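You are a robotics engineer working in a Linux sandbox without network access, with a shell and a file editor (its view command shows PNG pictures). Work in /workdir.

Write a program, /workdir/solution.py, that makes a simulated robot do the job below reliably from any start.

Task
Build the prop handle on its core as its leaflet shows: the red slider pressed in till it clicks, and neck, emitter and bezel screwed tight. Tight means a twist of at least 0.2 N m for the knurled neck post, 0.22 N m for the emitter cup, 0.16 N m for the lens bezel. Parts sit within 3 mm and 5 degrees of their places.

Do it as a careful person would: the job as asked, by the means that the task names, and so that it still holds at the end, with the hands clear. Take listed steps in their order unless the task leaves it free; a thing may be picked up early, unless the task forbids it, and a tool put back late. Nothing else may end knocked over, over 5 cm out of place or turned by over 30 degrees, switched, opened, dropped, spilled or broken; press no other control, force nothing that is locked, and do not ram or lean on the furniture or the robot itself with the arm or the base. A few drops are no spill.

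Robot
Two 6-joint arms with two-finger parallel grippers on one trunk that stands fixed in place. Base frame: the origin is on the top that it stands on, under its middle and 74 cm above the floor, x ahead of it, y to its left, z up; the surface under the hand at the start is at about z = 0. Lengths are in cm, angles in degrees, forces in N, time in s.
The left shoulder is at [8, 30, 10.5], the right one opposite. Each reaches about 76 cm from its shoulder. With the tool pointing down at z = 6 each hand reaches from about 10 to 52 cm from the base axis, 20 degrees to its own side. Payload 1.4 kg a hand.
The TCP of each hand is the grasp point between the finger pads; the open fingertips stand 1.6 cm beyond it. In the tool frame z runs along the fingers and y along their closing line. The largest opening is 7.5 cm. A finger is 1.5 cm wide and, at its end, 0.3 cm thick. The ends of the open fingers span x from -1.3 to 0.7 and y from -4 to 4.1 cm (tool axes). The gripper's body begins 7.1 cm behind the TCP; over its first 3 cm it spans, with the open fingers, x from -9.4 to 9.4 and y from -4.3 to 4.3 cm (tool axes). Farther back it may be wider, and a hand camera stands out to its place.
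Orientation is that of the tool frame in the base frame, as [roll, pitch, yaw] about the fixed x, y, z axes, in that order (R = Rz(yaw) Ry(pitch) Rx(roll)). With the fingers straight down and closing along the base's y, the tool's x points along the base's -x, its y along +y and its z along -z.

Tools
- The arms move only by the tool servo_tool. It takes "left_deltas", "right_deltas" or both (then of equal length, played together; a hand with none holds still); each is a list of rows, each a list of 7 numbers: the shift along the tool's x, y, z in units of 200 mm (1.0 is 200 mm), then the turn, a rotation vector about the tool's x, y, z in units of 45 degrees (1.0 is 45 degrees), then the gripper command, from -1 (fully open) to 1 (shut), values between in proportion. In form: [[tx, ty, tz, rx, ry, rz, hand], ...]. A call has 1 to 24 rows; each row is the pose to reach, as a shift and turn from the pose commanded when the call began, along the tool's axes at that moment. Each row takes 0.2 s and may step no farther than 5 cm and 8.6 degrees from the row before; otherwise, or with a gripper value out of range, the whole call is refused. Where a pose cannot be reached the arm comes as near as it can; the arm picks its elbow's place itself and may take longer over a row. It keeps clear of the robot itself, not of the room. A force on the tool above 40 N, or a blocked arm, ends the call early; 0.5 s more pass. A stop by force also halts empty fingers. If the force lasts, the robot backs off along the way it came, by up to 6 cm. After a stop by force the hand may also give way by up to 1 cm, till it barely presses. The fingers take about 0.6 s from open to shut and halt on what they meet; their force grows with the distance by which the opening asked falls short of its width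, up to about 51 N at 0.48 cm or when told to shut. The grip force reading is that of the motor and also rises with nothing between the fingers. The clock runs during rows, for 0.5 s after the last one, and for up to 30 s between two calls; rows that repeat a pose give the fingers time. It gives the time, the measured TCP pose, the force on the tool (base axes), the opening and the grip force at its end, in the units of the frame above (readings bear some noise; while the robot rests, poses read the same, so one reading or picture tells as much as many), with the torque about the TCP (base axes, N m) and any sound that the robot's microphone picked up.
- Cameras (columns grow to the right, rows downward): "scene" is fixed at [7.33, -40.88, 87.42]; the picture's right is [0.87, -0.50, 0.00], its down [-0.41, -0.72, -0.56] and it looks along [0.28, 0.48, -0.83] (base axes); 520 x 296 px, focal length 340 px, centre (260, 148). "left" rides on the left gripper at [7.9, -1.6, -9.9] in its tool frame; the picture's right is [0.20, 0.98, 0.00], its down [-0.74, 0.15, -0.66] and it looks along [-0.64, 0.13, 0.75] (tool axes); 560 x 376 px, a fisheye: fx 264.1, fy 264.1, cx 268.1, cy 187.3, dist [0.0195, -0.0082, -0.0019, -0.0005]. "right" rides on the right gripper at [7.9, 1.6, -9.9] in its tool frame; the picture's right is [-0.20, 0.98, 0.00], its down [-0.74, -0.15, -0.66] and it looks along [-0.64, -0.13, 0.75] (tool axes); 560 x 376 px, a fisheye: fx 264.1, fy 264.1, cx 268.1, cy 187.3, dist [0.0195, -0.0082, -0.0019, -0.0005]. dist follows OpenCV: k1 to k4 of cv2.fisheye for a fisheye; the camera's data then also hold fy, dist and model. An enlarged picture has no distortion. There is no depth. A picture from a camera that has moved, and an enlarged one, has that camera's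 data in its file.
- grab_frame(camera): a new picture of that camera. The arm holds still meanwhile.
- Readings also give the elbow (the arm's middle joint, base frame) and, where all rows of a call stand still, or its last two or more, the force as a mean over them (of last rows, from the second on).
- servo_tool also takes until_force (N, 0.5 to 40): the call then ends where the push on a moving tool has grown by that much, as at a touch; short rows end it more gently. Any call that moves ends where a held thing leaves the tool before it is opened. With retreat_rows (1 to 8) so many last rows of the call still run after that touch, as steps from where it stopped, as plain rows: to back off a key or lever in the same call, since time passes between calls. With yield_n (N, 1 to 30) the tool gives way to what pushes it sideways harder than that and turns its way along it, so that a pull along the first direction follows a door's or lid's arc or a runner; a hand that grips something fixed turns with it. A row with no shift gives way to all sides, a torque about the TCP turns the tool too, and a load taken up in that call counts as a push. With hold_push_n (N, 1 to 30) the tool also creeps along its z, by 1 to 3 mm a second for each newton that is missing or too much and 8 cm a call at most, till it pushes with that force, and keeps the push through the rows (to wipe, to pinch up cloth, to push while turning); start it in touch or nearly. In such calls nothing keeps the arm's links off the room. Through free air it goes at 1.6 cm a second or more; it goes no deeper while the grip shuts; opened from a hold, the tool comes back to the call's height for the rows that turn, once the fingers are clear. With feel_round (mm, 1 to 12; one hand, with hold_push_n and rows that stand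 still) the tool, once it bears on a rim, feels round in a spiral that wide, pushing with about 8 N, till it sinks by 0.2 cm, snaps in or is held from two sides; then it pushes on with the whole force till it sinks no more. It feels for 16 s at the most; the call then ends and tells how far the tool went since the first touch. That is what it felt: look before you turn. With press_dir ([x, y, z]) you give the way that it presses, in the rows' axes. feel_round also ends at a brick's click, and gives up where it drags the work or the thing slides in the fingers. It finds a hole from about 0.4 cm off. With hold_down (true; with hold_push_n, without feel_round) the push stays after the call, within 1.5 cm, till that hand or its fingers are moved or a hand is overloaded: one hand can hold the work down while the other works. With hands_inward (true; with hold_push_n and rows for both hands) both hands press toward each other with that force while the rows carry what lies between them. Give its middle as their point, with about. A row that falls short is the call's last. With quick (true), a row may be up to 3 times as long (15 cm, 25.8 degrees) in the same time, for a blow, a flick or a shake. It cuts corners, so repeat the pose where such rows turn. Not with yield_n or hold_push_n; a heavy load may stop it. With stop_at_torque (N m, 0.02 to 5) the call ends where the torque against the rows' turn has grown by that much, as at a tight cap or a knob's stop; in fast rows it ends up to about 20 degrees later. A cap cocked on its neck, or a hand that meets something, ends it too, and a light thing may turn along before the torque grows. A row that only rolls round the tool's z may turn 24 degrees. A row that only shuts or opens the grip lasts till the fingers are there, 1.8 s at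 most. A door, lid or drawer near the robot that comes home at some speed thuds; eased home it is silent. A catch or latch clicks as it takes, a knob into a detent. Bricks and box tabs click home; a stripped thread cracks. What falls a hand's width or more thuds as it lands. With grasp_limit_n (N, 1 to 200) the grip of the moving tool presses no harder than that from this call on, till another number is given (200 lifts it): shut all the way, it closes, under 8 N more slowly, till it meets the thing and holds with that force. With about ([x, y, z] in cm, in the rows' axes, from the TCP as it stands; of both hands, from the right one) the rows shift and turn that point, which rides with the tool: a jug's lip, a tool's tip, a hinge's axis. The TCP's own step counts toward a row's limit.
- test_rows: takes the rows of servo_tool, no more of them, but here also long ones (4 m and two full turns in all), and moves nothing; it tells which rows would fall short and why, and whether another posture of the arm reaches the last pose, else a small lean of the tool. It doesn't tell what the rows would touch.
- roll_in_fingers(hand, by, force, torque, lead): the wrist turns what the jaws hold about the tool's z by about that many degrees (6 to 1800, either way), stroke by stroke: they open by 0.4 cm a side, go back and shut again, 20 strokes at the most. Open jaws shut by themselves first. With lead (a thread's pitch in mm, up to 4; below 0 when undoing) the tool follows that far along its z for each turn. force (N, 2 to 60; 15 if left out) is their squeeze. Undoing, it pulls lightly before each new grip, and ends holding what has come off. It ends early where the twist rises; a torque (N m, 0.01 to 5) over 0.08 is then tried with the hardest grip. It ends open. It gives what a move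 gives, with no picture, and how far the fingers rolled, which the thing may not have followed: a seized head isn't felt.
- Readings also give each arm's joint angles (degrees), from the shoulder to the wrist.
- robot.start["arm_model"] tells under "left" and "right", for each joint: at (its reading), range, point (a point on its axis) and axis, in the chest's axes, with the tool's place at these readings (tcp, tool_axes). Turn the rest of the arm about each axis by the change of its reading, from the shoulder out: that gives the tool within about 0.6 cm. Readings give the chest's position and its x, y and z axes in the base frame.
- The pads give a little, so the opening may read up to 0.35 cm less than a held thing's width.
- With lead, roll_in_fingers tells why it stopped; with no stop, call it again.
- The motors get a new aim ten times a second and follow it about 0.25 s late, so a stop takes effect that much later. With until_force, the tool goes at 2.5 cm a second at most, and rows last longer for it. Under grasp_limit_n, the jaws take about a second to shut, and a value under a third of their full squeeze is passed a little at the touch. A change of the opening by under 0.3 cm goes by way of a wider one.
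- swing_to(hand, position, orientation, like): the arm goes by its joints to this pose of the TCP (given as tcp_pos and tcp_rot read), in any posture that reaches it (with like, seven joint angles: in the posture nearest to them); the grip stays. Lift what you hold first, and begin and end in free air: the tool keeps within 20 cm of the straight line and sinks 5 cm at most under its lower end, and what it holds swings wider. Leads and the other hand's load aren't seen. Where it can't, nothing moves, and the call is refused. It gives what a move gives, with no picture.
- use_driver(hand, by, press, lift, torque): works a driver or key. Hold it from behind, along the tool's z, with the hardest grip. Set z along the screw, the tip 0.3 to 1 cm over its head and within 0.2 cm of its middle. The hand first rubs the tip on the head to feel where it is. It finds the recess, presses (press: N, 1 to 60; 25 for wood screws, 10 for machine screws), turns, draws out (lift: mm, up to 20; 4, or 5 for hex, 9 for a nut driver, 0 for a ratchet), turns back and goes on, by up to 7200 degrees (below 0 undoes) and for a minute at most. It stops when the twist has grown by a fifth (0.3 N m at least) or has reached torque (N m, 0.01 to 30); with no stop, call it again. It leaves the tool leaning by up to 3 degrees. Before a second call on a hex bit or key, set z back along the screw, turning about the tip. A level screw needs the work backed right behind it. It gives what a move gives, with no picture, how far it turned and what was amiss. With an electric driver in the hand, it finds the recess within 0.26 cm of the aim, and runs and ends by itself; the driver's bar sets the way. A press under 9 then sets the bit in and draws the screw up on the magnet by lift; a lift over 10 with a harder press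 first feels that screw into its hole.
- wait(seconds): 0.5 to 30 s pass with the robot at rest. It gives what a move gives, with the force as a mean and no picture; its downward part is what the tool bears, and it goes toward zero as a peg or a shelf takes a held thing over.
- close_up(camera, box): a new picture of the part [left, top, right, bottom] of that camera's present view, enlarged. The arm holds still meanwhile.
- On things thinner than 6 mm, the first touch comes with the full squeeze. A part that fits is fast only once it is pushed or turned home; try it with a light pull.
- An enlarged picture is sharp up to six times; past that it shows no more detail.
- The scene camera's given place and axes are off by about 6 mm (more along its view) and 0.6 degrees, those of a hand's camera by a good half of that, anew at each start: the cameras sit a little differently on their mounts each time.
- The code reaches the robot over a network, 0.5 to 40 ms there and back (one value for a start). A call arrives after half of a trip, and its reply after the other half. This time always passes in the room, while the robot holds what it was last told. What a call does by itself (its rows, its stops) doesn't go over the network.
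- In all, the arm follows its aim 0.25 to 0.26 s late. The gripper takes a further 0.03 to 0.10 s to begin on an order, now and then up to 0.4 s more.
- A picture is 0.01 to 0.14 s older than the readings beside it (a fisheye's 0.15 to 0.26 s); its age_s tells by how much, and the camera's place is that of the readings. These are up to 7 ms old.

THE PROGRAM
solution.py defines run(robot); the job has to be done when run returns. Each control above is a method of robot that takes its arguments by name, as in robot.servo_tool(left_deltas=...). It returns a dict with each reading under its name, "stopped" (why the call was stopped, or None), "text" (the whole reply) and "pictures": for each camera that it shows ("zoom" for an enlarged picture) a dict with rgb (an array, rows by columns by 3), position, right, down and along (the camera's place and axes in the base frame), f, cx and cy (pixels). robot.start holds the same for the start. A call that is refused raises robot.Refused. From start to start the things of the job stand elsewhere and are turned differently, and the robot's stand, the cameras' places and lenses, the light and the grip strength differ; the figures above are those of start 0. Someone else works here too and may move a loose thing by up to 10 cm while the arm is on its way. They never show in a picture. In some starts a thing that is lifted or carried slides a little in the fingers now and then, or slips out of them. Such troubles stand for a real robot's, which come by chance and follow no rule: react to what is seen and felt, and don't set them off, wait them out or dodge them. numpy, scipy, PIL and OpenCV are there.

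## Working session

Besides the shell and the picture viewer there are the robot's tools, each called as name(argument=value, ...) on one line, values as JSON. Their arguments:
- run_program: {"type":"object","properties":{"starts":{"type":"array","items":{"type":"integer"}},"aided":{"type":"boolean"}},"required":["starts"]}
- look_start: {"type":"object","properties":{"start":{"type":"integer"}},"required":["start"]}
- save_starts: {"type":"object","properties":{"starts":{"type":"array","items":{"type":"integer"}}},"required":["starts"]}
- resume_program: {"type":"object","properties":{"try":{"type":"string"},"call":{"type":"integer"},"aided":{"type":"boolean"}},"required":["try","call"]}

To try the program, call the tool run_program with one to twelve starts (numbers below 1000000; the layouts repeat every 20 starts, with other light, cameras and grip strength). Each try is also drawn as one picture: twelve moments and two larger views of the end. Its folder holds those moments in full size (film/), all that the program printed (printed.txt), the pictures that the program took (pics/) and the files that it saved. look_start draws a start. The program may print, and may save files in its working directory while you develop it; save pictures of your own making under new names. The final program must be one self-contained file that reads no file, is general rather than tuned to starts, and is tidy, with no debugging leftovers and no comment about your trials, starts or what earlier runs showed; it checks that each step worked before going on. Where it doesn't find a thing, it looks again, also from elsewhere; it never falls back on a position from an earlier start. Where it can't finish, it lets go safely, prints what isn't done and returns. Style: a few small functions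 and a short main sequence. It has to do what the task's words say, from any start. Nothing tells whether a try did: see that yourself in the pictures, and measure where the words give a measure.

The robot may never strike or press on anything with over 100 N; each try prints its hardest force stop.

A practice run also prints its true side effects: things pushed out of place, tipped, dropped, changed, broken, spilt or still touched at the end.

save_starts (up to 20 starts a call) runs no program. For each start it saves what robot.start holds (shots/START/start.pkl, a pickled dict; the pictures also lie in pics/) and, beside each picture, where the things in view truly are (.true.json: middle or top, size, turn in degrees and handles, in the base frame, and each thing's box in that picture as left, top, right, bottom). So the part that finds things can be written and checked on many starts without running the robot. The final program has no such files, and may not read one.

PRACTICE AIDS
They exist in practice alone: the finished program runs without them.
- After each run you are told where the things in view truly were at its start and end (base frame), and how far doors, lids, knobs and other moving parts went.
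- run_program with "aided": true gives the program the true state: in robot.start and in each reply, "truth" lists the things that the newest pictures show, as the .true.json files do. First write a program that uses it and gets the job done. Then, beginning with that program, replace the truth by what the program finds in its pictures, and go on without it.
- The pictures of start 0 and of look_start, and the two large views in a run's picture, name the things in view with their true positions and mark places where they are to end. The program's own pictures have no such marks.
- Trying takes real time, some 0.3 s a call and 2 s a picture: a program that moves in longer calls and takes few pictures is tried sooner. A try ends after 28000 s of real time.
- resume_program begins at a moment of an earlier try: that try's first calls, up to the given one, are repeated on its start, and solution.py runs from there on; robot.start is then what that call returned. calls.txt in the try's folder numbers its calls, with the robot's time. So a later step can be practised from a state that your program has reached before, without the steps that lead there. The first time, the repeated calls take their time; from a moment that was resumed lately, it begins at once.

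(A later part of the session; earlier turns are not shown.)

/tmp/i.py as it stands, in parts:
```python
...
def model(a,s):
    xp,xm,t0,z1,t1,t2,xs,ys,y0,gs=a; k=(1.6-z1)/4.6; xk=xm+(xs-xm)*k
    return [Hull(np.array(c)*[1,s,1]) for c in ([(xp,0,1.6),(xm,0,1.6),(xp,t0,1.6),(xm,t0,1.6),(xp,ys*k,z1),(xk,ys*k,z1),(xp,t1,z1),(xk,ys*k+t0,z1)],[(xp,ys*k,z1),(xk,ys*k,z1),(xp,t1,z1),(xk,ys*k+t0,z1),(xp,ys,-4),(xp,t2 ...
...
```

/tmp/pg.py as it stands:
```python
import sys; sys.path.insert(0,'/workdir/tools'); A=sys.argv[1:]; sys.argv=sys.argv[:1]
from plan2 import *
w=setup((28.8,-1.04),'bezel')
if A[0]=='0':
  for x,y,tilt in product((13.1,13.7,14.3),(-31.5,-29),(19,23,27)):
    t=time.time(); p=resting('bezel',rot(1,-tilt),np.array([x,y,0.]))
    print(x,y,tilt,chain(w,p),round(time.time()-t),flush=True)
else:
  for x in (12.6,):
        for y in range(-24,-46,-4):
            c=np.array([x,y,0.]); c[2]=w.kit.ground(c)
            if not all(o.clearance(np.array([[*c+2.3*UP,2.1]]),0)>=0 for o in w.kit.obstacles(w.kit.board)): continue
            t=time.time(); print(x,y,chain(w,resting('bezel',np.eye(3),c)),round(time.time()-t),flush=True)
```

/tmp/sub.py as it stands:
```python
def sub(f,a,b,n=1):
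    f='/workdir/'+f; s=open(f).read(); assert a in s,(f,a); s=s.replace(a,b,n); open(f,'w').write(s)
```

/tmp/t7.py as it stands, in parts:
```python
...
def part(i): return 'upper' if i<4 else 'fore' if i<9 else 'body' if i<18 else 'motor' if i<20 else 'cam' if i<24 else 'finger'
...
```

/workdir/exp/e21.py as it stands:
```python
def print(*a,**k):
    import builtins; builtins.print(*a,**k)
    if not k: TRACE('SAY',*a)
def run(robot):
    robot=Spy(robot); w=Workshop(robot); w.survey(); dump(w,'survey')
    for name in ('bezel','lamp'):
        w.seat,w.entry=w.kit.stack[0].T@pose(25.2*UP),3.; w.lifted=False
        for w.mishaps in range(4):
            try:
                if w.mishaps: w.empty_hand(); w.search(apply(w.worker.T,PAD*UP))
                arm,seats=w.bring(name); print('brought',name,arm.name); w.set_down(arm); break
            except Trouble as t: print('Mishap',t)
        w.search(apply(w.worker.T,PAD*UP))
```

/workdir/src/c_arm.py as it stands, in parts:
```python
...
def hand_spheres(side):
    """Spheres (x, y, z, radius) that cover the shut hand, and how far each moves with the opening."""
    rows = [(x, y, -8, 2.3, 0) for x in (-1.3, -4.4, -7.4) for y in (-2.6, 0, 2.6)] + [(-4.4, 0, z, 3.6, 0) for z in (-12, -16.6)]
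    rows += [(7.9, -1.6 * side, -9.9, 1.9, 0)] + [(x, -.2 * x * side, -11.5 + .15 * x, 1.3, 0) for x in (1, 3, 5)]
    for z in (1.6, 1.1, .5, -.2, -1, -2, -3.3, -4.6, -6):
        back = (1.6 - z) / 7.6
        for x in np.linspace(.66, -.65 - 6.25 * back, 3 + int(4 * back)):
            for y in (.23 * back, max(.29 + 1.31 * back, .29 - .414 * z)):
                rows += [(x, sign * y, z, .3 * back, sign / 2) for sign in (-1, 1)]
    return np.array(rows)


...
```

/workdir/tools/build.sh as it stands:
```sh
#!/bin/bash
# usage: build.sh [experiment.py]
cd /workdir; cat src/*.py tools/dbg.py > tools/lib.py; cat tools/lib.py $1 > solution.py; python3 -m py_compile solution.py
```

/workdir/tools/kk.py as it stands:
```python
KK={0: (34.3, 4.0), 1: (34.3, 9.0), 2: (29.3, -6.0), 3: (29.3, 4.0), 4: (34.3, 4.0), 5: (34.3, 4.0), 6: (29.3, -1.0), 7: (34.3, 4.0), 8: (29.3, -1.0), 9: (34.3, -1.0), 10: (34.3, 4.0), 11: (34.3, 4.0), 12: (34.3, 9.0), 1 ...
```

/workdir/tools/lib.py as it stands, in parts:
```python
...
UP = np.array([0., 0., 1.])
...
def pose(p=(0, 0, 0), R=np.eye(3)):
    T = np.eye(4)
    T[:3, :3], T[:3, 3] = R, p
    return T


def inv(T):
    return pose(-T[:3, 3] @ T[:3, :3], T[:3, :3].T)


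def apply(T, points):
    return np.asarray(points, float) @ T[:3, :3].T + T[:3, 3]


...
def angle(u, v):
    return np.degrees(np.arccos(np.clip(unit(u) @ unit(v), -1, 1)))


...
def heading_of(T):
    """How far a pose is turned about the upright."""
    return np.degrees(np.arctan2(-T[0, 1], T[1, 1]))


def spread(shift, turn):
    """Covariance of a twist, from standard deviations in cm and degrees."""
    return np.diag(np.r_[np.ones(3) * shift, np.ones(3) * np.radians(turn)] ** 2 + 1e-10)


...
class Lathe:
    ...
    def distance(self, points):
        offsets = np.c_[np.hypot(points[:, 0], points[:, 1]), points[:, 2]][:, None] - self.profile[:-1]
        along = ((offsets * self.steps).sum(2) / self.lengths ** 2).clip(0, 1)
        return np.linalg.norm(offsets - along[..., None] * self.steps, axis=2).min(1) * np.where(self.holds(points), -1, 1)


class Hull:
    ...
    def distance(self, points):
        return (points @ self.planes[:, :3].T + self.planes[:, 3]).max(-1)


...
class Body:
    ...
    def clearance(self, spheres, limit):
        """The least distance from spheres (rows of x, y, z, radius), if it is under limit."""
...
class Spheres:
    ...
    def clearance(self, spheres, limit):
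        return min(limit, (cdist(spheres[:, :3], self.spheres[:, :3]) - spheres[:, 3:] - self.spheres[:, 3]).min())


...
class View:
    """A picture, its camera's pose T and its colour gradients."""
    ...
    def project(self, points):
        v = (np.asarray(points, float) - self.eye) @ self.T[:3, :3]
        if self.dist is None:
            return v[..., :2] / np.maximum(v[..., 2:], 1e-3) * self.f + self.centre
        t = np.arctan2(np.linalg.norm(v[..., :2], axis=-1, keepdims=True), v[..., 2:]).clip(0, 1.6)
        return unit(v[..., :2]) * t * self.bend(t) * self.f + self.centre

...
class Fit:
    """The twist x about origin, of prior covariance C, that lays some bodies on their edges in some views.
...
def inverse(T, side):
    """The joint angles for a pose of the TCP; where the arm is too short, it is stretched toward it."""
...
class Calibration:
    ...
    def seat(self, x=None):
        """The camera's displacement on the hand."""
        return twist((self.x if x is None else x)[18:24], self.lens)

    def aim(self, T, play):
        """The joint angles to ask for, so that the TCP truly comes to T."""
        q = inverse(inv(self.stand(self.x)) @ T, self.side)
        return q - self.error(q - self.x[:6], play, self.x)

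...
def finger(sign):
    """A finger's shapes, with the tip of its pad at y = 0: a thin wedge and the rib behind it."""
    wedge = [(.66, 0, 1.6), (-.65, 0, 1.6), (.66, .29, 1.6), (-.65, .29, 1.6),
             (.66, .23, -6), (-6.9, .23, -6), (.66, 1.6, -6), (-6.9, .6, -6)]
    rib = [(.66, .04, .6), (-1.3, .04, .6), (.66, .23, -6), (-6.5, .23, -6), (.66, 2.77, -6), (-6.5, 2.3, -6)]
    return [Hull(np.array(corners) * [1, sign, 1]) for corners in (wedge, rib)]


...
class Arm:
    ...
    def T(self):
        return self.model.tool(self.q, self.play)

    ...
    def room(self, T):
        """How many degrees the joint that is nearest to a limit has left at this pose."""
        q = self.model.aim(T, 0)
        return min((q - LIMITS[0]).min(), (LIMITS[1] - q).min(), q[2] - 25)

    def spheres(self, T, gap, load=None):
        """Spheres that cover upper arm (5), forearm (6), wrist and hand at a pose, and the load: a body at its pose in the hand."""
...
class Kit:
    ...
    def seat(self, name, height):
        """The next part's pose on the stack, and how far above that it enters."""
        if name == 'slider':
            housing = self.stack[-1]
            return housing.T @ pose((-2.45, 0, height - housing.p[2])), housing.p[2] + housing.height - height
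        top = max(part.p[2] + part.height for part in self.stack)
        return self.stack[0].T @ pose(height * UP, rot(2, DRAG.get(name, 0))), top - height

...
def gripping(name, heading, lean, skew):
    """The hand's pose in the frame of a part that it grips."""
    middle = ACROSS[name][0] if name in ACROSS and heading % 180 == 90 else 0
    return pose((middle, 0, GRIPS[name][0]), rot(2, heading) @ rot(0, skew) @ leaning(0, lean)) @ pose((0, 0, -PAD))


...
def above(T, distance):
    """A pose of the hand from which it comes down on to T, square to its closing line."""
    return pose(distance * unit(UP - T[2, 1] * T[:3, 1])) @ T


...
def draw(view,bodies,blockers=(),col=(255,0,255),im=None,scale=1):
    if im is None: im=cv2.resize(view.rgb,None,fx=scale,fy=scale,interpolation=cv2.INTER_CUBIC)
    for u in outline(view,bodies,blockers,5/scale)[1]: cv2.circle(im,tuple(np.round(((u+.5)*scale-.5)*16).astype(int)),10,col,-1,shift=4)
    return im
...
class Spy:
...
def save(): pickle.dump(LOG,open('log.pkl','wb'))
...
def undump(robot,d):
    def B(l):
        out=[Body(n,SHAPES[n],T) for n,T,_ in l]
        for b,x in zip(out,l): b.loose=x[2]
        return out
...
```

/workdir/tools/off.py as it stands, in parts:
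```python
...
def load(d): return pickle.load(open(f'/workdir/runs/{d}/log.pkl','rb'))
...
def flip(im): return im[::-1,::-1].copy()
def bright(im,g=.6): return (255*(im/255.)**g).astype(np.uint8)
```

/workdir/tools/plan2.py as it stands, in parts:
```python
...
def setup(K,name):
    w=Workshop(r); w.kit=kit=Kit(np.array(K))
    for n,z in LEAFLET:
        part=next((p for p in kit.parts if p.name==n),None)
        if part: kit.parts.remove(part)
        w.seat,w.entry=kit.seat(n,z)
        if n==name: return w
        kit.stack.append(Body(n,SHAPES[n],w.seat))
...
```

resume_program(try="036_start46", call=54, aided=true)

```text
start 46: the program ran to its end; ended at 177 s after 21 calls; force stops 0; side effects: prop board is still touched; picture: runs/038_start46/film.png
truly, at the start (base frame, cm): belt ring middle [29.3, 9.1, 2.3], turned -90.0 degrees; ribbed collar middle [37.1, 25.0, 2.5], turned -90.0 degrees; leather grip ring middle [21.5, 17.5, 2.8], turned -90.0 degrees; brass spacer middle [29.3, 32.5, 2.3], turned -90.0 degrees; leather grip ring middle [37.1, 10.0, 2.8], turned -90.0 degrees; brass spacer middle [21.5, 25.0, 2.3], turned -90.0 degrees; leather grip ring middle [29.3, 17.5, 2.8], turned -90.0 degrees; brass spacer middle [21.5, 10.0, 2.3], turned -90.0 degrees; leather grip ring middle [37.1, 17.5, 2.8], turned -90.0 degrees; switch housing middle [28.6, 25.0, 4.1], turned -90.0 degrees; copper ring middle [21.5, -27.6, 2.4], turned -90.0 degrees; small cooling fin middle [21.5, -12.0, 2.5], turned -90.0 degrees; medium cooling fin middle [37.1, -27.6, 2.5], turned -90.0 degrees; large cooling fin middle [29.3, -12.0, 2.5], turned -90.0 degrees; lamp module middle [11.5, -18.0, 1.2], turned 146.0 degrees; green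 lens middle [12.2, -0.7, 1.0], turned -77.0 degrees
truly, at the end (base frame, cm): belt ring middle [29.3, 9.1, 2.3], turned -90.0 degrees; leather grip ring middle [21.5, 17.5, 2.8], turned -90.0 degrees; brass spacer middle [29.3, 32.5, 2.3], turned -90.0 degrees; brass spacer middle [21.5, 25.0, 2.3], turned -90.0 degrees; leather grip ring middle [29.3, 17.5, 2.8], turned -90.0 degrees; brass spacer middle [21.5, 10.0, 2.3], turned -90.0 degrees; switch housing middle [28.6, 25.0, 4.1], turned -90.0 degrees; copper ring middle [21.5, -27.6, 2.4], turned -90.0 degrees; small cooling fin middle [21.5, -12.0, 2.5], turned -90.0 degrees; medium cooling fin middle [37.1, -27.6, 2.5], turned -90.0 degrees; large cooling fin middle [29.3, -12.0, 2.5], turned -90.0 degrees; lamp module middle [11.5, -18.0, 1.2], turned 146.0 degrees; green lens middle [12.2, -0.7, 1.0], turned -77.0 degrees; switch slider middle [37.1, -12.0, 3.0], turned -90.0 degrees; knurled neck post middle [29.3, -19.8, 4.9], turned -90.0 degrees; emitter cup middle [37.1, -19.8, 3.6], turned -90.0 degrees
1.0 [-0.15 -0.1   0.98] [-0.5 -0.6 -0.6] [0.   0.02 0.  ] [-16.67  15.63 128.81  77.3   84.21  -5.28] []
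0.85 [-0.07 -0.1   0.83] [-1.  -1.   0.9] [-0.02  0.    0.02] [-16.67  16.   128.76  76.98  84.15  -5.21] []
0.7 [-0.03 -0.11  0.69] [0.  0.2 0.3] [0.   0.03 0.02] [-16.59  16.16 128.84  76.62  84.18  -5.15] []
0.55 [-0.01 -0.1   0.65] [ 0.  -0.3  0.3] [0.01 0.04 0.05] [-16.49  16.26 128.82  76.54  84.18  -5.15] []
0.4 [-0.02 -0.08  0.63] [0.2 0.2 5.3] [-0.36 -0.55  0.13] [-16.51  16.36 128.85  76.51  84.13  -5.08] []
0.25 [-0.03 -0.08  0.61] [2.2 0.7 8.2] [-0.59 -0.84  0.2 ] [-16.42  16.43 128.86  76.48  84.25  -4.86] []
0.1 [-0.04 -0.09  0.52] [ 5.   0.  11.7] [-0.86 -1.17  0.33] [-16.25  16.64 128.93  76.28  84.55  -4.26] []
-0.05 [-0.15 -0.06  0.58] [ 3.8  1.  15. ] [-1.11 -1.55  0.4 ] [-16.19  16.93 128.93  76.57  84.65  -4.17] []
-0.2 [-0.16 -0.04  0.58] [ 4.6  0.9 15.9] [-1.14 -1.54  0.42] [-16.12  16.97 128.94  76.58  84.68  -3.97] []
-0.35 [-0.19 -0.02  0.6 ] [ 5.6  0.9 18.2] [-1.36 -1.86  0.47] [-16.01  17.32 128.82  76.79  84.83  -3.63] []
```

```bash
cd /workdir && ls runs/038_start46/pics | tail -12; python3 -c "
from PIL import Image; import glob
fs=sorted(glob.glob('runs/038_start46/pics/*.png'))[-4:]; print(fs)
ims=[Image.open(f).convert('RGB') for f in fs]; ims=[i.rotate(180) if k>0 else i for k,i in enumerate(ims)]
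W=Image.new('RGB',(1400,1100))
for k,i in enumerate(ims): W.paste(i,((k%2)*700,(k//2)*550))
W.save('/tmp/a.png')"
```

```text
076_zoom.json
076_zoom.png
090_scene.json
090_scene.png
091_zoom.json
091_zoom.png
092_right.json
092_right.png
096_left.json
096_left.png
097_zoom.json
097_zoom.png
['runs/038_start46/pics/091_zoom.png', 'runs/038_start46/pics/092_right.png', 'runs/038_start46/pics/096_left.png', 'runs/038_start46/pics/097_zoom.png']
```

View /tmp/a.png

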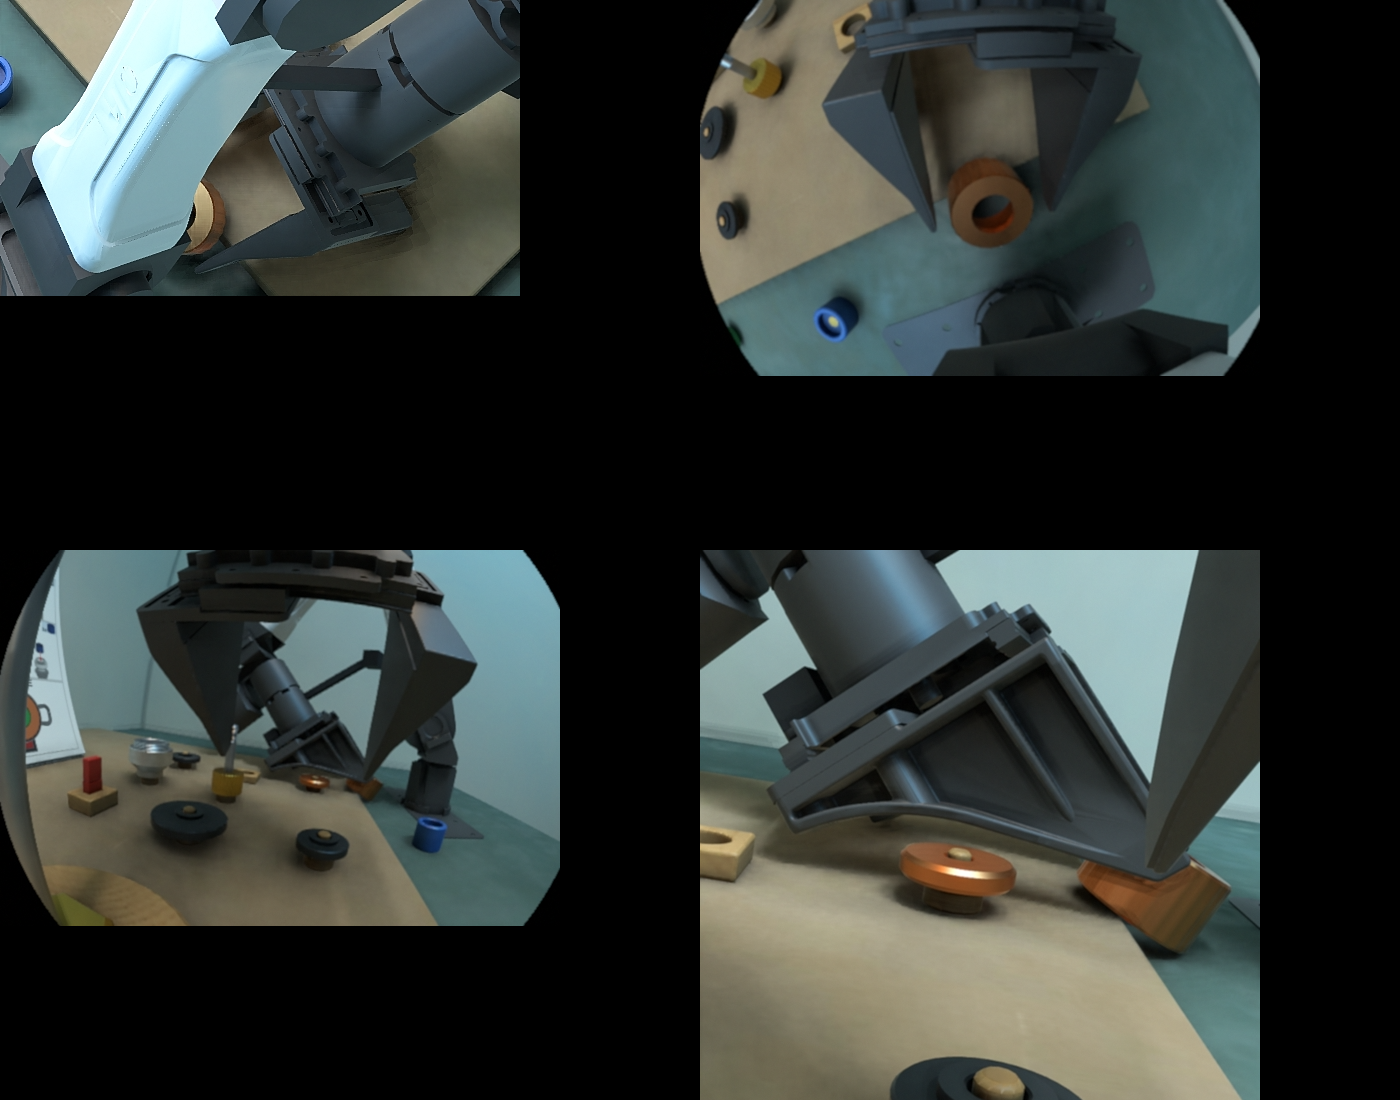

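```bash
cd /workdir && cat tools/off.py; tail -8 runs/038_start46/trace.txt | cut -c1-200; cat runs/038_start46/pics/097_zoom.json; tail -5 runs/038_start46/calls.txt
```

```text
import sys,glob; sys.path.insert(0,'/workdir/tools')
import lib; from lib import *; lib.OFFLINE=True
def fat(d):
    v=View.__new__(View); v.__dict__.update(d); v.rgb=cv2.imdecode(d['rgb'],1); v.tones=np.sqrt(v.rgb.astype(np.float32)/255+.02); v.gradients=v.slopes(v.tones,.8 if v.dist is not None else 1.2); return v
def load(d): return pickle.load(open(f'/workdir/runs/{d}/log.pkl','rb'))
def sheet(ims,out='/workdir/v/a.png',cols=3,size=None):
    h=max(i.shape[0] for i in ims); w=max(i.shape[1] for i in ims); rows=(len(ims)+cols-1)//cols; M=np.zeros((rows*h,cols*w,3),np.uint8)
    for k,im in enumerate(ims): M[k//cols*h:k//cols*h+im.shape[0],k%cols*w:k%cols*w+im.shape[1]]=im
    if size: M=cv2.resize(M,None,fx=size/M.shape[1],fy=size/M.shape[1],interpolation=cv2.INTER_AREA)
    cv2.imwrite(out,M[...,::-1])
def flip(im): return im[::-1,::-1].copy()
def bright(im,g=.6): return (255*(im/255.)**g).astype(np.uint8)
[64] servo_tool r 3  t 163.1 p [15.1, -31.33, 4.13] F [2.2, 0.7, 8.2] M [-0.59, -0.84, 0.2] gap 5.86 0.1 |  
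[65] servo_tool r 3  t 164.3 p [15.08, -31.34, 4.04] F [5.0, 0.0, 11.7] M [-0.86, -1.17, 0.33] gap 5.85 0.2 |  
[66] servo_tool r 3  t 165.4 p [14.97, -31.32, 4.1] F [3.8, 1.0, 15.0] M [-1.11, -1.55, 0.4] gap 5.85 0.1 |  
[67] servo_tool r 3  t 166.6 p [14.96, -31.3, 4.1] F [4.6, 0.9, 15.9] M [-1.14, -1.54, 0.42] gap 5.85 0.0 |  
[68] servo_tool r 3  t 167.8 p [14.93, -31.29, 4.13] F [5.6, 0.9, 18.2] M [-1.36, -1.86, 0.47] gap 5.88 0.1 |  
[72] servo_tool l 24  t 175.4 p [24.12, -11.68, 10.32] F [-0.9, 1.4, -0.7] M [0.01, 0.02, -0.01] gap 7.5 0.0 |  
[73] servo_tool l 4  t 176.7 p [23.49, -11.94, 8.6] F [-0.8, 0.7, 0.1] M [0.03, 0.03, -0.04] gap 7.5 0.0 |  
[73] TRAVEL left [ 24. -12.   8.] -95 cpu 2.1
{"position": [22.88, 0.68, 9.77], "right": [0.9854, 0.0628, -0.1578], "down": [0.1608, -0.0457, 0.9859], "along": [0.0547, -0.997, -0.0552], "f": 983.7, "cx": 387.2, "cy": 400.7, "age_s": 0.224}71 167.9 s grab_frame
72 175.4 s servo_tool
73 176.7 s servo_tool
74 176.8 s grab_frame
75 176.8 s close_up
```

```bash
cd /workdir && cat > /tmp/ov.py <<'EOF'
import sys; sys.path.insert(0,'/workdir/tools'); sys.argv=sys.argv[:1]
from plan2 import *
import json
d=pickle.load(open('/workdir/runs/036_start46/ck/0054_survey.pkl','rb')); w=undump(r,d); L,Rr=w.arms
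Rr.q=np.array([-16.01,17.32,128.82,76.79,84.83,-3.63]); Rr.gap=5.88
for f in ('097_zoom','096_left'):
    p=json.load(open(f'/workdir/runs/038_start46/pics/{f}.json')); p['rgb']=cv2.imread(f'/workdir/runs/038_start46/pics/{f}.png')[...,::-1].copy()
    v=View(p)
    if f=='096_left':
        L.q=inverse(v.T@inv(L.mount),1); T0=v.T; seated=L.T@L.model.seat()@L.mount
p=json.load(open(f'/workdir/runs/038_start46/pics/097_zoom.json')); p['rgb']=cv2.imread(f'/workdir/runs/038_start46/pics/097_zoom.png')[...,::-1].copy(); v=View(p)
v.T=seated@inv(T0)@v.T
fit=Fit([v],[b for b in w.kit.parts if b.name in('copper ring','bezel','medium fin','small fin','large fin')],v.eye,spread(.2,.5)); print(fit.score,fit.x); v.T=inv(fit.motion)@v.T
im=draw(v,w.kit.parts,scale=2); T=Rr.T; print(T[:3,3])
for sgn,col in ((1,(0,255,0)),(-1,(255,255,0))):
    for x,z in product(range(-10,2,1),(1.6,0,-2,-4,-5,-6,-7,-8)):
        if x>-2 or z<-3: cv2.circle(im,tuple((v.project(apply(T,[x,sgn*(Rr.gap/2+1.2),z]))*2).astype(int)),3 if x in(0,-5,-10) else 2,col,-1)
    for s in finger(sgn):
        for a,b,e in s.creases: cv2.line(im,*[tuple((v.project(apply(T,c+[0,sgn*Rr.gap/2,0]))*2).astype(int)) for c in s.corners[e]],(255,0,0),1)
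cv2.imwrite('/tmp/a.png',bright(flip(im))[...,::-1])
for x,z in ((-9.4,-7.1),(-9.4,-6),(-9,-5.5),(-6.9,-6)):
    print(x,z,[apply(T,[x,y,z]) for y in(-4.3,4.3)])
EOF
python3 /tmp/ov.py
```

```text
0.5308609250837302 [-0.01 -0.16 -0.07 -0.   -0.    0.  ]
[ 15.1  -31.93   3.99]
-9.4 -7.1 [array([ 25.29, -39.11,   2.65]), array([ 27.59, -30.87,   3.54])]
-9.4 -6 [array([ 24.61, -38.84,   1.83]), array([ 26.91, -30.6 ,   2.72])]
-9 -5.5 [array([ 24.01, -38.65,   1.72]), array([ 26.31, -30.42,   2.61])]
-6.9 -6 [array([ 22.76, -38.5 ,   3.47]), array([ 25.06, -30.26,   4.36])]
```

View /tmp/a.png

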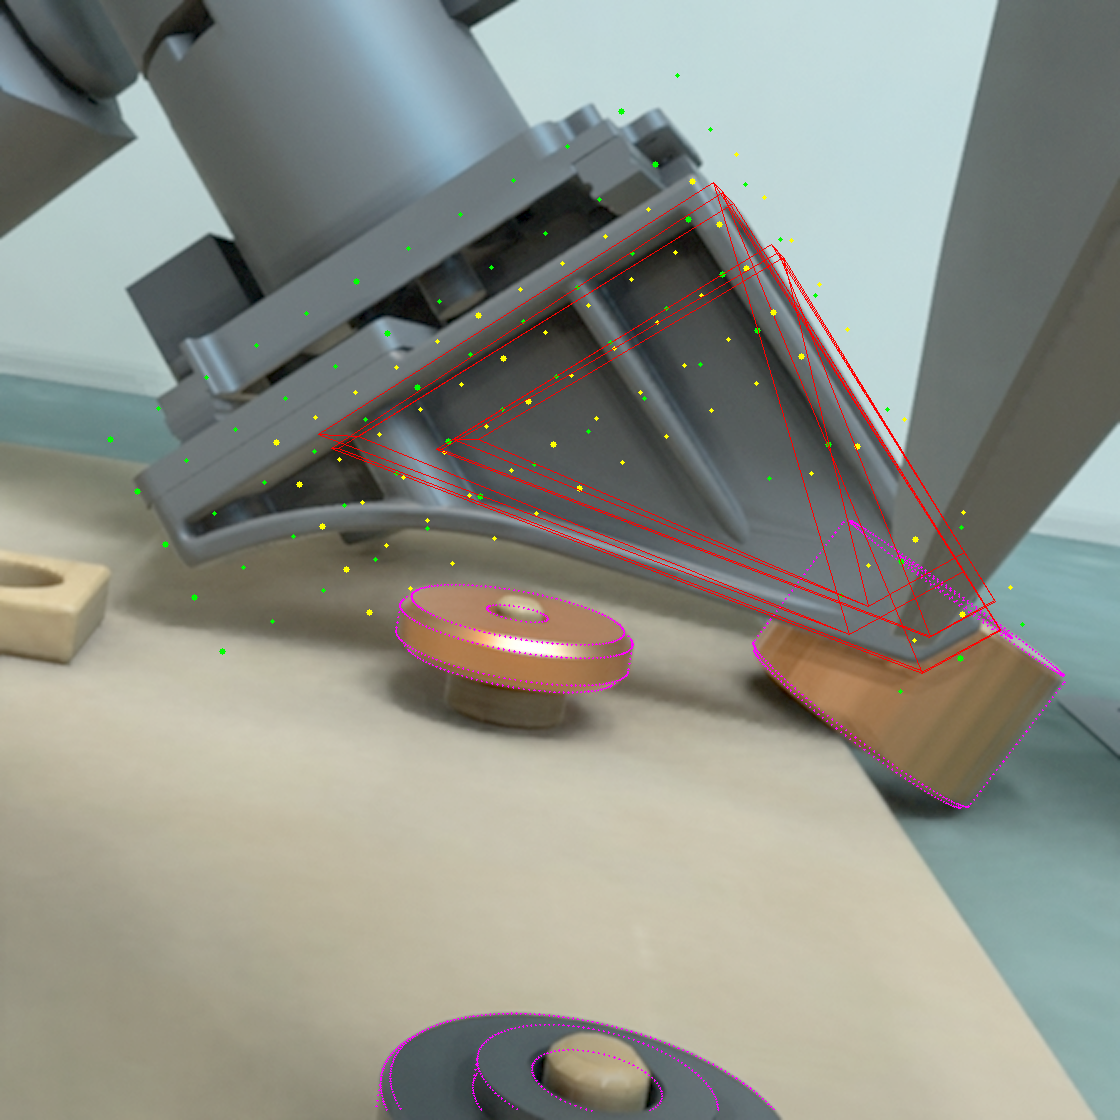

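```bash
cd /workdir && export OMP_NUM_THREADS=1 OPENBLAS_NUM_THREADS=1 && python3 - <<'EOF'
import sys; sys.path.insert(0,'/tmp')
from sub import sub
sub('src/c_arm.py',"""    for z in (1.6, 1.1, .5,""","""    rows += [(x, sign * y, z, .9, sign / 2) for x, z in ((-6.3, -5.3), (-7.7, -5.9), (-9, -6.2)) for y in (1.1, 2) for sign in (-1, 1)]
    for z in (1.6, 1.1, .5,""")
EOF
tools/build.sh exp/e21.py; (python3 /tmp/pg.py 0 > /tmp/pg0.txt 2>&1 &) ; cat > /tmp/tr2.py <<'EOF'
import pickle,numpy as np,sys
sys.path.insert(0,'/workdir/tools'); sys.argv=sys.argv[:1]
from plan2 import *
D=pickle.load(open('/tmp/D.pkl','rb'))
o=pickle.load(open('/workdir/runs/037_start6/out.pkl','rb'))
txt={G.tobytes():t for G,t,c in o}
for s,k,cc,G in sorted(D,key=lambda d:-min(d[2][0],d[2][2])):
    if not k and min(cc[0],cc[2])>0:
        print(np.round(cc,1),G[:3,3].round(),'h',round(heading_of(G)),'slant',round(angle(G[:3,2],-UP)),inverse(G,1).round(),txt[G.tobytes()][txt[G.tobytes()].find('row 2 ('):][14:75])
EOF
python3 /tmp/tr2.py
```

```text
[ 8.4 -1.7  9. ] [17. 12.  6.] h -47 slant 57 [ 73. -60. 166.  20. 112.  15.] the arm would meet the robot's body; short by 5.1 cm and 0.0 
[7.9 1.1 9. ] [16.  9.  5.] h -81 slant 49 [ 55. -42. 158.  18.  71. -18.] the arm would meet the robot's body; short by 0.5 cm and 0.0 
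[7.1 1.3 9. ] [16. 12.  5.] h -32 slant 49 [ 81. -44. 157.  30. 125.  37.] the arm would meet the robot's body; short by 5.1 cm and 0.0 
[7.  1.9 9. ] [ 9. 12.  2.] h -128 slant 61 [ 39. -21. 158.  42.  29. -89.] the arm would meet the robot's body; short by 1.5 cm and 0.0 
[6.  2.3 9. ] [ 6. 13.  3.] h -133 slant 43 [ 63. -39. 155.  46.  51. -63.] the arm would meet the robot's body; short by 4.0 cm and 0.0 
[ 5.8 -0.9  9. ] [14.  9.  3.] h -87 slant 47 [ 59. -40. 163.  14.  69. -20.] the arm would meet the robot's body; short by 0.6 cm and 0.0 
[4.3 1.9 9. ] [14. 10.  3.] h -39 slant 44 [ 85. -35. 156.  24. 120.  37.] the arm would meet the robot's body; short by 4.3 cm and 0.0 
[3.8 0.8 9. ] [12.  6.  6.] h -81 slant 52 [ 72. -40. 159.  11.  83.  -6.] the arm would meet the robot's body; short by 2.2 cm and 0.0 
[3.5 9.  2.3] [  6. -14.   5.] h -157 slant 46 [ 78.  31.  86.  51.  45. -74.] the arm would meet the robot's body; short by 1.9 cm and 0.0 
[2.3 9.  3.1] [ 11. -18.   6.] h -92 slant 61 [ 81.  16. 123. -20.  81.  -5.] the arm would meet the robot's body; short by 2.2 cm and 0.0 
[3.5 9.  2. ] [ 13. -22.   7.] h -94 slant 57 [ 78.  23. 106.  -4.  77.  -9.] the arm would meet the robot's body; short by 1.3 cm and 0.0 
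[1.8 9.  3.2] [  6. -15.   6.] h -139 slant 41 [ 82.  24.  94.  36.  57. -49.] the arm would meet the robot's body; short by 1.0 cm and 0.0 
[1.7 9.  2.8] [ 10. -19.   6.] h -109 slant 40 [ 82.  26.  93.  25.  73. -22.] the arm would meet the robot's body; short by 2.4 cm and 0.0 
[1.2 9.  2. ] [ 16. -21.   3.] h -51 slant 41 [ 83.  33.  88.  21. 110.  25.] the arm would meet the robot's body; short by 0.4 cm and 0.0 
[3.  9.  1.1] [ 10. -20.   4.] h -120 slant 43 [ 79.  30.  92.  23.  64. -33.] the arm would meet the robot's body; short by 2.4 cm and 0.0 
[1. 9. 2.] [ 12. -21.   6.] h -80 slant 52 [ 84.  22. 106.  -0.  93.   2.] the arm would meet the robot's body; short by 2.2 cm and 0.0 
[1.  9.  1.6] [ 12. -19.   4.] h -79 slant 49 [ 84.  23. 108.   1.  93.   3.] the arm would meet the robot's body; short by 2.2 cm and 0.0 
[1.7 9.  0.9] [ 10. -22.   6.] h -95 slant 62 [ 82.  23. 113. -17.  79.  -6.] the arm would meet the robot's body; short by 4.4 cm and 0.0 
[4.7 9.  0.7] [ 10. -20.   3.] h -116 slant 62 [ 76.  26. 114. -15.  55. -22.] the arm would meet the robot's body; short by 2.9 cm and 0.0 
[0.6 9.  1. ] [ 12. -18.   5.] h -61 slant 28 [ 84.  33.  80.  42. 101.  21.] the arm would meet the robot's body; short by 0.9 cm and 0.0 
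[3.6 9.  0.3] [ 11. -20.   3.] h -132 slant 36 [ 78.  39.  77.  41.  62. -47.] the arm would meet the robot's body; short by 0.4 cm and 0.0 
[2.4 9.  0.2] [  6. -19.   5.] h -147 slant 44 [ 81.  36.  79.  44.  51. -59.] the arm would meet the robot's body; short by 3.6 cm and 0.0 
[0.9 9.  0. ] [  9. -20.   3.] h -106 slant 41 [ 84.  29.  97.  15.  75. -17.] the arm would meet the robot's body; short by 5.6 cm and 0.0 
```

```bash
cd /workdir && export OMP_NUM_THREADS=1 OPENBLAS_NUM_THREADS=1 && cat > /tmp/tr3.py <<'EOF'
import pickle,numpy as np,sys,re
sys.path.insert(0,'/workdir/tools'); sys.argv=sys.argv[:1]
from plan2 import *
o=pickle.load(open('/workdir/runs/037_start6/out.pkl','rb'))
w=setup((28.8,-1),'bezel'); arm=w.arms[0]; arm.model.x[:]=0
OK=[];B=[]
for G,t,c in o:
    if 'every row' in t: OK.append(G)
    elif "row 2 (row 2: the arm would meet the robot's body" in t and 'row 1' not in t:
        s=float(re.findall(r'short by ([\d.]+) cm',t)[0]); B.append(pose((s,0,0))@G)
print(len(OK),len(B)); qo=np.array([inverse(G,1) for G in OK]); print('ok q3>150',(qo[:,2]>150).sum(),qo[qo[:,2]>150].round())
S=np.array([arm.spheres(G,5.2) for G in OK]); SB=np.array([arm.spheres(G,5.2) for G in B])
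for G,s in zip(B,SB):
    cl=[o.clearance(s[4:],9.) for o in w.kit.room[3:]]
    q=inverse(G,1)
    if q[2]<150 and min(cl)>.3:
        d=w.kit.room[5].shapes[0].distance(s[:,:3]-w.kit.room[5].p)-s[:,3]; d0=w.kit.room[3].shapes[0].distance(s[:,:3])-s[:,3]
        print(np.round(cl,1),G[:3,3].round(),q.round(),'trunk',d0.argmin(),d0.min().round(1),s[d0.argmin()].round(),'sh',d.argmin(),s[d.argmin()].round())
# empty space: for grid points, min clearance over OK poses, and count of boundary poses near
g=np.array(list(product(range(-4,10),range(-30,12),range(0,44,2))),float)
co=np.full(len(g),99.)
for s in S: co=np.minimum(co,(cdist(g,s[:,:3])-s[:,3]).min(1))
cb=np.array([(cdist(g,s[:,:3])-s[:,3]).min(1) for G,s in zip(B,SB) if inverse(G,1)[2]<150 and min(o.clearance(s[4:],9.) for o in w.kit.room[3:])>.3])
cnt=(cb<co[None]+.3).sum(0); print(len(cb))
for i in np.argsort(-cnt)[:25]: print(g[i],cnt[i],co[i].round(1))
EOF
python3 /tmp/tr3.py; cat /tmp/pg0.txt
```

```text
604 68
ok q3>150 26 [[ 96. -32. 157.  22. 125.  42.]
 [ 86. -28. 156.  16. 126.  38.]
 [ 71. -30. 157.  -7.  82.  -4.]
 [ 65. -36. 159.  12.  57. -28.]
 [ 68. -16. 159. -16.  77.  -9.]
 [ 85. -28. 152.  21. 133.  44.]
 [ 88. -27. 153.   5. 117.  21.]
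 [ 96. -18. 150.  33. 137.  70.]
 [ 42. -26. 158.   9.  47. -41.]
 [ 55. -28. 154.  21.  46. -48.]
 [ 94. -35. 162.  15. 139.  44.]
 [ 55. -46. 163.  10.  67. -16.]
 [ 82. -44. 151.  20. 100.   7.]
 [ 49. -33. 151.  51.  49. -72.]
 [113. -36. 156.  14. 137.  35.]
 [ 86. -27. 155.  16. 119.  33.]
 [ 91. -23. 151.  26. 131.  55.]
 [ 90. -17. 152. -10. 118.  18.]
 [ 62. -43. 164.  22.  45. -44.]
 [ 95. -38. 159.  11. 123.  26.]
 [ 79. -35. 153.  28. 126.  41.]
 [ 44. -41. 157.  23.  65. -26.]
 [ 89. -26. 151.  45. 133.  77.]
 [ 75. -38. 155.   9.  60. -20.]
 [ 60. -35. 161.  10.  54. -32.]
 [ 89. -24. 154.  23. 136.  54.]]
[1.4 9.  2.3] [ 17. -21.   3.] [ 82.  33.  88.  21. 110.  24.] trunk 7 1.4 [10.  2. 32.  4.] sh 186 [ 13. -24.  12.   0.]
[3.3 9.  0.5] [ 16. -23.   3.] [79. 32. 96.  3. 88. -2.] trunk 7 3.3 [11.  3. 31.  4.] sh 38 [ 12. -25.  14.   1.]
[0.9 9.  0.6] [ 13. -18.   7.] [83. 28. 85. 34. 99. 14.] trunk 8 0.9 [ 9.  0. 34.  4.] sh 38 [ 10. -24.  18.   1.]
[4.6 9.  2.7] [ 15. -22.   6.] [ 76.  25. 110. -15.  73.  -9.] trunk 8 4.6 [13.  3. 28.  4.] sh 74 [ 12. -23.   7.   0.]
[1.  9.  2.5] [ 17. -19.   3.] [ 83.  29. 100.   8. 114.  24.] trunk 8 1.0 [10.  0. 29.  4.] sh 190 [ 13. -23.  12.   0.]
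[0.7 9.  1.6] [ 13. -18.   8.] [ 84.  42.  58.  64. 105.  43.] trunk 7 0.7 [ 9. -0. 34.  4.] sh 186 [ 12. -24.  15.   0.]
[8.7 2.8 9. ] [10. 13.  3.] [ 49. -27. 149.  52.  48. -82.] trunk 49 8.7 [11. 10.  3.  0.] sh 39 [12.  8. 14.  1.]
[4.7 9.  2.3] [  8. -14.   5.] [ 76.  33.  83.  54.  44. -77.] trunk 7 4.7 [13.  3. 34.  4.] sh 39 [  8. -19.  16.   1.]
[2.1 9.  1.8] [ 13. -18.   6.] [81. 52. 43. 77. 98. 44.] trunk 6 2.1 [10.  2. 32.  4.] sh 12 [ 15. -24.  24.   4.]
[4.4 9.  1.1] [ 12. -20.   4.] [ 76.  32.  90.  25.  62. -36.] trunk 7 4.4 [12.  3. 33.  4.] sh 36 [  8. -20.  15.   1.]
[3.9 9.  3.1] [ 14. -18.   6.] [ 77.  17. 122. -19.  78.  -7.] trunk 9 3.9 [12.  3. 25.  4.] sh 74 [ 11. -20.   7.   0.]
[6.7 9.  0.7] [ 13. -20.   3.] [ 72.  27. 112. -12.  52. -25.] trunk 7 6.7 [14.  6. 31.  4.] sh 100 [ 11. -19.   6.   0.]
[2.8 9.  1.2] [ 17. -23.   2.] [80. 47. 64. 41. 99. 17.] trunk 6 2.8 [11.  3. 32.  4.] sh 182 [ 13. -26.  10.   0.]
[4.3 9.  2.5] [ 15. -22.   7.] [ 77.  23. 105.  -4.  75. -10.] trunk 8 4.3 [12.  3. 30.  4.] sh 38 [ 10. -21.  18.   1.]
[1.  9.  1.5] [ 12. -17.   5.] [ 83.  40.  67.  58. 103.  39.] trunk 7 1.0 [10.  0. 34.  4.] sh 12 [ 12. -22.  24.   4.]
[3.4 9.  2.8] [ 12. -19.   6.] [ 79.  27.  92.  26.  71. -25.] trunk 8 3.4 [12.  1. 32.  4.] sh 36 [  7. -20.  17.   1.]
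[2.4 9.  1.6] [ 14. -19.   4.] [ 81.  23. 107.   1.  91.   1.] trunk 8 2.4 [11.  3. 30.  4.] sh 38 [ 10. -22.  15.   1.]
[3.9 9.  0.3] [ 12. -20.   3.] [ 78.  40.  76.  41.  62. -48.] trunk 6 3.9 [11.  5. 34.  4.] sh 37 [ 12. -25.  13.   1.]
[5.3 9.  1.6] [ 15. -22.   2.] [ 75.  34.  92.  13.  66. -25.] trunk 7 5.3 [14.  3. 31.  4.] sh 38 [ 10. -22.  13.   1.]
[2.5 9.  2.7] [  7. -15.   6.] [ 80.  25.  93.  37.  56. -51.] trunk 8 2.5 [11.  1. 33.  4.] sh 39 [  8. -20.  17.   1.]
[3.  9.  0.9] [ 18. -25.   3.] [79. 39. 83. 15. 97.  8.] trunk 7 3.0 [12.  0. 31.  4.] sh 190 [ 13. -27.  12.   0.]
[0.6 9.  2. ] [ 16. -20.   4.] [ 84.  26. 103.   4. 110.  18.] trunk 8 0.6 [ 9.  1. 30.  4.] sh 38 [ 12. -23.  15.   1.]
[5.8 9.  1. ] [ 14. -27.   4.] [ 72.  46.  74.  19.  46. -39.] trunk 5 5.8 [13.  7. 34.  6.] sh 38 [ 11. -24.  15.   1.]
[0.9 9.  1.2] [ 10. -16.   6.] [ 84.  44.  57.  76. 102.  75.] trunk 7 0.9 [ 9. -1. 33.  4.] sh 12 [ 12. -22.  24.   4.]
[4.7 9.  0.6] [ 10. -19.   5.] [ 76.  39.  75.  49.  49. -64.] trunk 7 4.7 [13.  1. 33.  4.] sh 39 [ 11. -24.  16.   1.]
[1.1 9.  0.9] [ 13. -18.   5.] [ 83.  33.  80.  42. 100.  20.] trunk 7 1.1 [ 9.  3. 34.  4.] sh 38 [ 12. -24.  15.   1.]
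[2.  9.  0.6] [ 12. -16.   5.] [81. 57. 36. 83. 91. 25.] trunk 5 2.0 [10.  6. 31.  6.] sh 12 [ 15. -25.  22.   4.]
[2.4 9.  1.8] [ 15. -21.   6.] [ 80.  23. 106.  -0.  91.   1.] trunk 8 2.4 [11.  3. 31.  4.] sh 38 [ 10. -22.  17.   1.]
[4.5 9.  0.9] [ 14. -20.   3.] [ 76.  32.  93.  19.  71. -23.] trunk 7 4.5 [12.  3. 32.  4.] sh 38 [  9. -21.  13.   1.]
[4.8 9.  1.1] [ 15. -23.   2.] [ 76.  34.  96.   4.  71. -17.] trunk 7 4.8 [13.  3. 31.  4.] sh 38 [ 11. -23.  13.   1.]
30
[  9. -18.   6.] 6 0.2
[  6. -22.   2.] 4 4.4
[  7. -23.   2.] 4 4.0
[  6. -23.   2.] 4 4.8
[  7. -12.   4.] 4 0.1
[  9. -19.   4.] 4 0.6
[  9. -17.   8.] 4 -0.1
[  7. -22.   2.] 4 3.6
[  9. -17.   6.] 4 0.1
[  8. -22.   2.] 4 2.8
[  8. -18.   2.] 4 1.5
[  7. -19.   2.] 3 2.4
[  7. -22.   4.] 3 3.1
[  6. -12.   4.] 3 0.2
[ 9.  0. 34.] 3 -4.1
[  7. -11.   4.] 3 0.2
[  7. -20.   2.] 3 2.9
[  9. -21.   2.] 3 1.5
[  9. -24.   2.] 3 3.0
[  9. -24.   0.] 3 3.7
[  8. -20.   6.] 3 1.0
[  8. -21.   4.] 3 1.9
[  9. -20.   6.] 3 0.6
[  9. -19.   0.] 3 2.1
[  9. -20.   4.] 3 0.9
13.1 -31.5 19 ['NO GRASP'] 5
13.1 -31.5 23 ['NO GRASP'] 5
13.1 -31.5 27 ['NO GRASP'] 4
13.1 -29 19 ['NO GRASP'] 7
```

```bash
cd /workdir && export OMP_NUM_THREADS=1 OPENBLAS_NUM_THREADS=1 && cat > /tmp/ex.py <<'EOF'
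import sys; sys.path.insert(0,'/workdir/tools'); sys.argv=sys.argv[:1]
from plan2 import *
d=pickle.load(open('/workdir/runs/036_start46/ck/0054_survey.pkl','rb')); w0=undump(r,d); part=next(p for p in w0.kit.parts if p.name=='bezel')
w=setup(d['K'],'bezel'); w.arms=w0.arms; kit=w.kit; print(part.T,part.middle,kit.board.p)
out=[]
for heading,lean,skew in product(range(-180,180,6),range(-90,91,5),(-24,-12,0,12,24)):
    G=part.T@gripping('bezel',heading,lean,skew)
    for arm in w.arms:
        rm=min(arm.room(above(G,h)) for h in (0,4))
        if rm<0: continue
        s=arm.spheres(G,5.85); cl=[min(o.clearance(arm.spheres(above(G,h),5.85)[4:],3.) for h in(0,4)) for o in (kit.room[0],kit.room[2],kit.room[3],kit.room[5])]
        own=min(arm.clearance(above(G,h),5.85,[]) for h in(0,4))
        if min(*cl,own)>-1: out.append((min(*cl,own),arm.name,heading,lean,skew,round(heading_of(G)),round(angle(G[:3,2],-UP)),round(G[2,1],2),round(rm),np.round(cl,1),round(own,1),arm.model.aim(G,0).round()))
for n in('left','right'):
  for o in sorted([o for o in out if o[1]==n],key=lambda o:-o[0])[:22]: print(*o[1:])
EOF
python3 /tmp/ex.py; cat /tmp/pg0.txt
```

```text
[[ -0.89  -0.01  -0.45  15.48]
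 [  0.    -1.     0.   -31.66]
 [ -0.45   0.     0.9    0.94]
 [  0.     0.     0.     1.  ]] [ 14.88 -31.66   2.15] [29.4 -1.5  0. ]
left 24 75 24 -170 54 0.53 14 [0.2 0.2 3.  0.1] 2.0 [ 72.  63.  39.  51.  39. -99.]
left 30 75 24 -164 56 0.57 28 [ 0.   0.1  3.  -0.1] 2.0 [ 73.  54.  59.  32.  41. -90.]
left 30 75 12 -158 54 0.4 18 [-0.2  0.6  3.   0.3] 2.0 [ 73.  61.  43.  45.  41. -82.]
left 36 75 24 -158 58 0.6 36 [-0.3  0.   3.  -0.3] 2.0 [ 74.  49.  72.  16.  45. -82.]
left 36 75 12 -152 56 0.44 36 [-0.5  0.5  3.   0.1] 2.0 [ 73.  53.  61.  27.  44. -74.]
left 36 75 0 -147 55 0.26 20 [-0.6  0.6  3.  -0.4] 2.0 [ 73.  60.  45.  41.  43. -66.]
left 42 75 24 -152 60 0.64 43 [-0.6 -0.   3.  -0.6] 2.0 [ 75.  45.  81.   3.  49. -75.]
left 30 70 12 -158 50 0.4 19 [ 0.9  0.6  3.  -0.6] 2.0 [ 74.  60.  44.  46.  47. -81.]
left -144 -60 0 33 41 -0.26 12 [-0.6  0.6  3.  -0.6] 2.0 [ 70.  65.  41.  49.  55. 106.]
left 24 80 24 -170 58 0.53 3 [-0.7  0.2  3.   1.1] 2.0 [  71.   69.   28.   59.   34. -102.]
left 36 70 12 -152 52 0.44 35 [ 0.5  0.5  3.  -0.9] 2.0 [ 75.  52.  60.  30.  50. -74.]
left 24 70 24 -170 50 0.53 21 [ 0.4  0.3  3.  -0.9] 2.0 [ 74.  59.  46.  46.  45. -96.]
left 42 75 12 -146 58 0.48 45 [-0.9  0.3  3.  -0.2] 2.0 [ 74.  48.  72.  13.  47. -67.]
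left -150 -60 -12 22 41 -0.4 9 [-0.7  0.5  3.  -0.9] 2.0 [70. 68. 34. 51. 55. 93.]
left 30 80 24 -164 60 0.57 25 [-0.9  0.1  3.   0.9] 2.0 [ 72.  57.  56.  34.  36. -92.]
right 156 -60 -12 -27 36 -0.01 5 [0.6 1.8 3.  1.3] 0.5 [-20.  12. 132.  73.  85.   7.]
right 162 -60 -12 -22 35 -0.05 5 [0.5 1.7 3.  1.1] 0.7 [-15.  11. 132.  73.  88.   7.]
right 174 -60 -12 -11 34 -0.14 5 [0.4 1.4 3.  0.8] 0.7 [ -6.  10. 132.  73.  93.   9.]
right 168 -60 -12 -16 34 -0.1 5 [0.4 1.6 3.  0.9] 0.8 [-10.  11. 132.  73.  90.   8.]
right 150 -60 -12 -32 37 0.03 5 [0.7 1.7 3.  1.4] 0.4 [-24.  13. 132.  73.  83.   6.]
right 150 -55 -12 -32 32 0.03 6 [0.8 1.8 3.  0.3] 0.3 [-24.   7. 134.  72.  83.   7.]
right -174 -60 -12 0 35 -0.23 5 [0.3 1.1 3.  0.4] 0.3 [  4.  10. 132.  73.  98.  11.]
right -180 -60 -12 -6 35 -0.19 5 [0.2 1.3 3.  0.6] 0.5 [ -1.  10. 132.  73.  95.  10.]
right 156 -55 -12 -27 31 -0.01 6 [0.7 1.9 3.  0.2] 0.5 [-19.   7. 134.  72.  86.   7.]
right 174 -65 0 -6 39 0.05 4 [0.4 1.6 3.  1.3] 0.2 [ -8.  16. 130.  75.  89.  -3.]
right 144 -60 -12 -38 39 0.07 4 [0.2 1.4 3.  1.4] 0.1 [-29.  14. 132.  74.  81.   5.]
right -180 -65 0 0 39 -0.0 4 [0.6 1.8 3.  1.1] 0.1 [ -4.  15. 130.  75.  91.  -2.]
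right 162 -65 -12 -22 40 -0.05 3 [0.1 1.3 3.  2. ] 0.7 [-16.  17. 129.  75.  87.   7.]
right 144 -55 -12 -38 34 0.07 6 [0.9 1.6 3.  0.4] 0.1 [-29.   8. 134.  72.  81.   6.]
right 156 -65 -12 -27 41 -0.01 3 [0.1 1.3 3.  1.8] 0.5 [-20.  17. 129.  75.  85.   6.]
right 168 -65 0 -11 39 0.09 3 [0.1 1.3 3.  1.4] 0.3 [-13.  16. 130.  75.  86.  -4.]
right 156 -50 -24 -32 28 -0.2 7 [0.1 1.3 3.  1.2] 0.1 [-14.   3. 135.  71.  91.  21.]
right -168 -65 12 16 39 0.1 4 [0.1 1.3 3.  1.2] 0.1 [  4.  15. 130.  75.  92. -12.]
right 168 -65 -12 -16 39 -0.1 3 [0.1 1.3 3.  2. ] 0.9 [-11.  16. 129.  75.  90.   8.]
right 162 -55 -12 -22 30 -0.05 6 [0.5 1.7 3.  0.1] 0.4 [-15.   6. 134.  71.  88.   8.]
right 156 -55 -24 -32 32 -0.2 5 [0.1 1.3 3.  1.4] 0.1 [-16.   8. 133.  73.  90.  20.]
right 156 -60 -24 -32 37 -0.2 4 [0.  1.2 3.  1.4] 0.1 [-17.  13. 131.  74.  90.  19.]
13.1 -31.5 19 ['NO GRASP'] 5
13.1 -31.5 23 ['NO GRASP'] 5
13.1 -31.5 27 ['NO GRASP'] 4
13.1 -29 19 ['NO GRASP'] 7
13.1 -29 23 ['NO GRASP'] 7
13.1 -29 27 ['NO GRASP'] 6
13.7 -31.5 19 ['[h-12 s37 k-12]', 'r>[ 41. -30.] t10', 'OK r lean 40 slant 40'] 5
13.7 -31.5 23 ['[h-13 s38 k-12]', 'r>[ 41. -30.] t15', 'OK r lean 40 slant 40'] 5
13.7 -31.5 27 ['[h-13 s39 k-12]', 'r>[ 41. -30.] t20', 'OK r lean 40 slant 40'] 5
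13.7 -29 19 ['NO GRASP'] 5
13.7 -29 23 ['NO GRASP'] 5
13.7 -29 27 ['NO GRASP'] 4
14.3 -31.5 19 ['[h-21 s32 k-12]', 'r>[ 41. -30.] t5', 'OK r lean 40 slant 40'] 5
14.3 -31.5 23 ['[h-21 s33 k-12]', 'r>[ 41. -30.] t10', 'OK r lean 40 slant 40'] 4
14.3 -31.5 27 ['[h-21 s34 k-12]', 'r>[ 41. -30.] t15', 'OK r lean 40 slant 40'] 4
14.3 -29 19 ['[h-0 s41 k0]', 'r>[ 41. -30.] t15', 'OK r lean 40 slant 40'] 5
14.3 -29 23 ['[h12 s36 k-12]', 'r>[ 41. -30.] t10', 'OK r lean 40 slant 40'] 5
14.3 -29 27 ['[h-0 s38 k0]', 'r>[ 41. -30.] t20', 'OK r lean 40 slant 40'] 4
```

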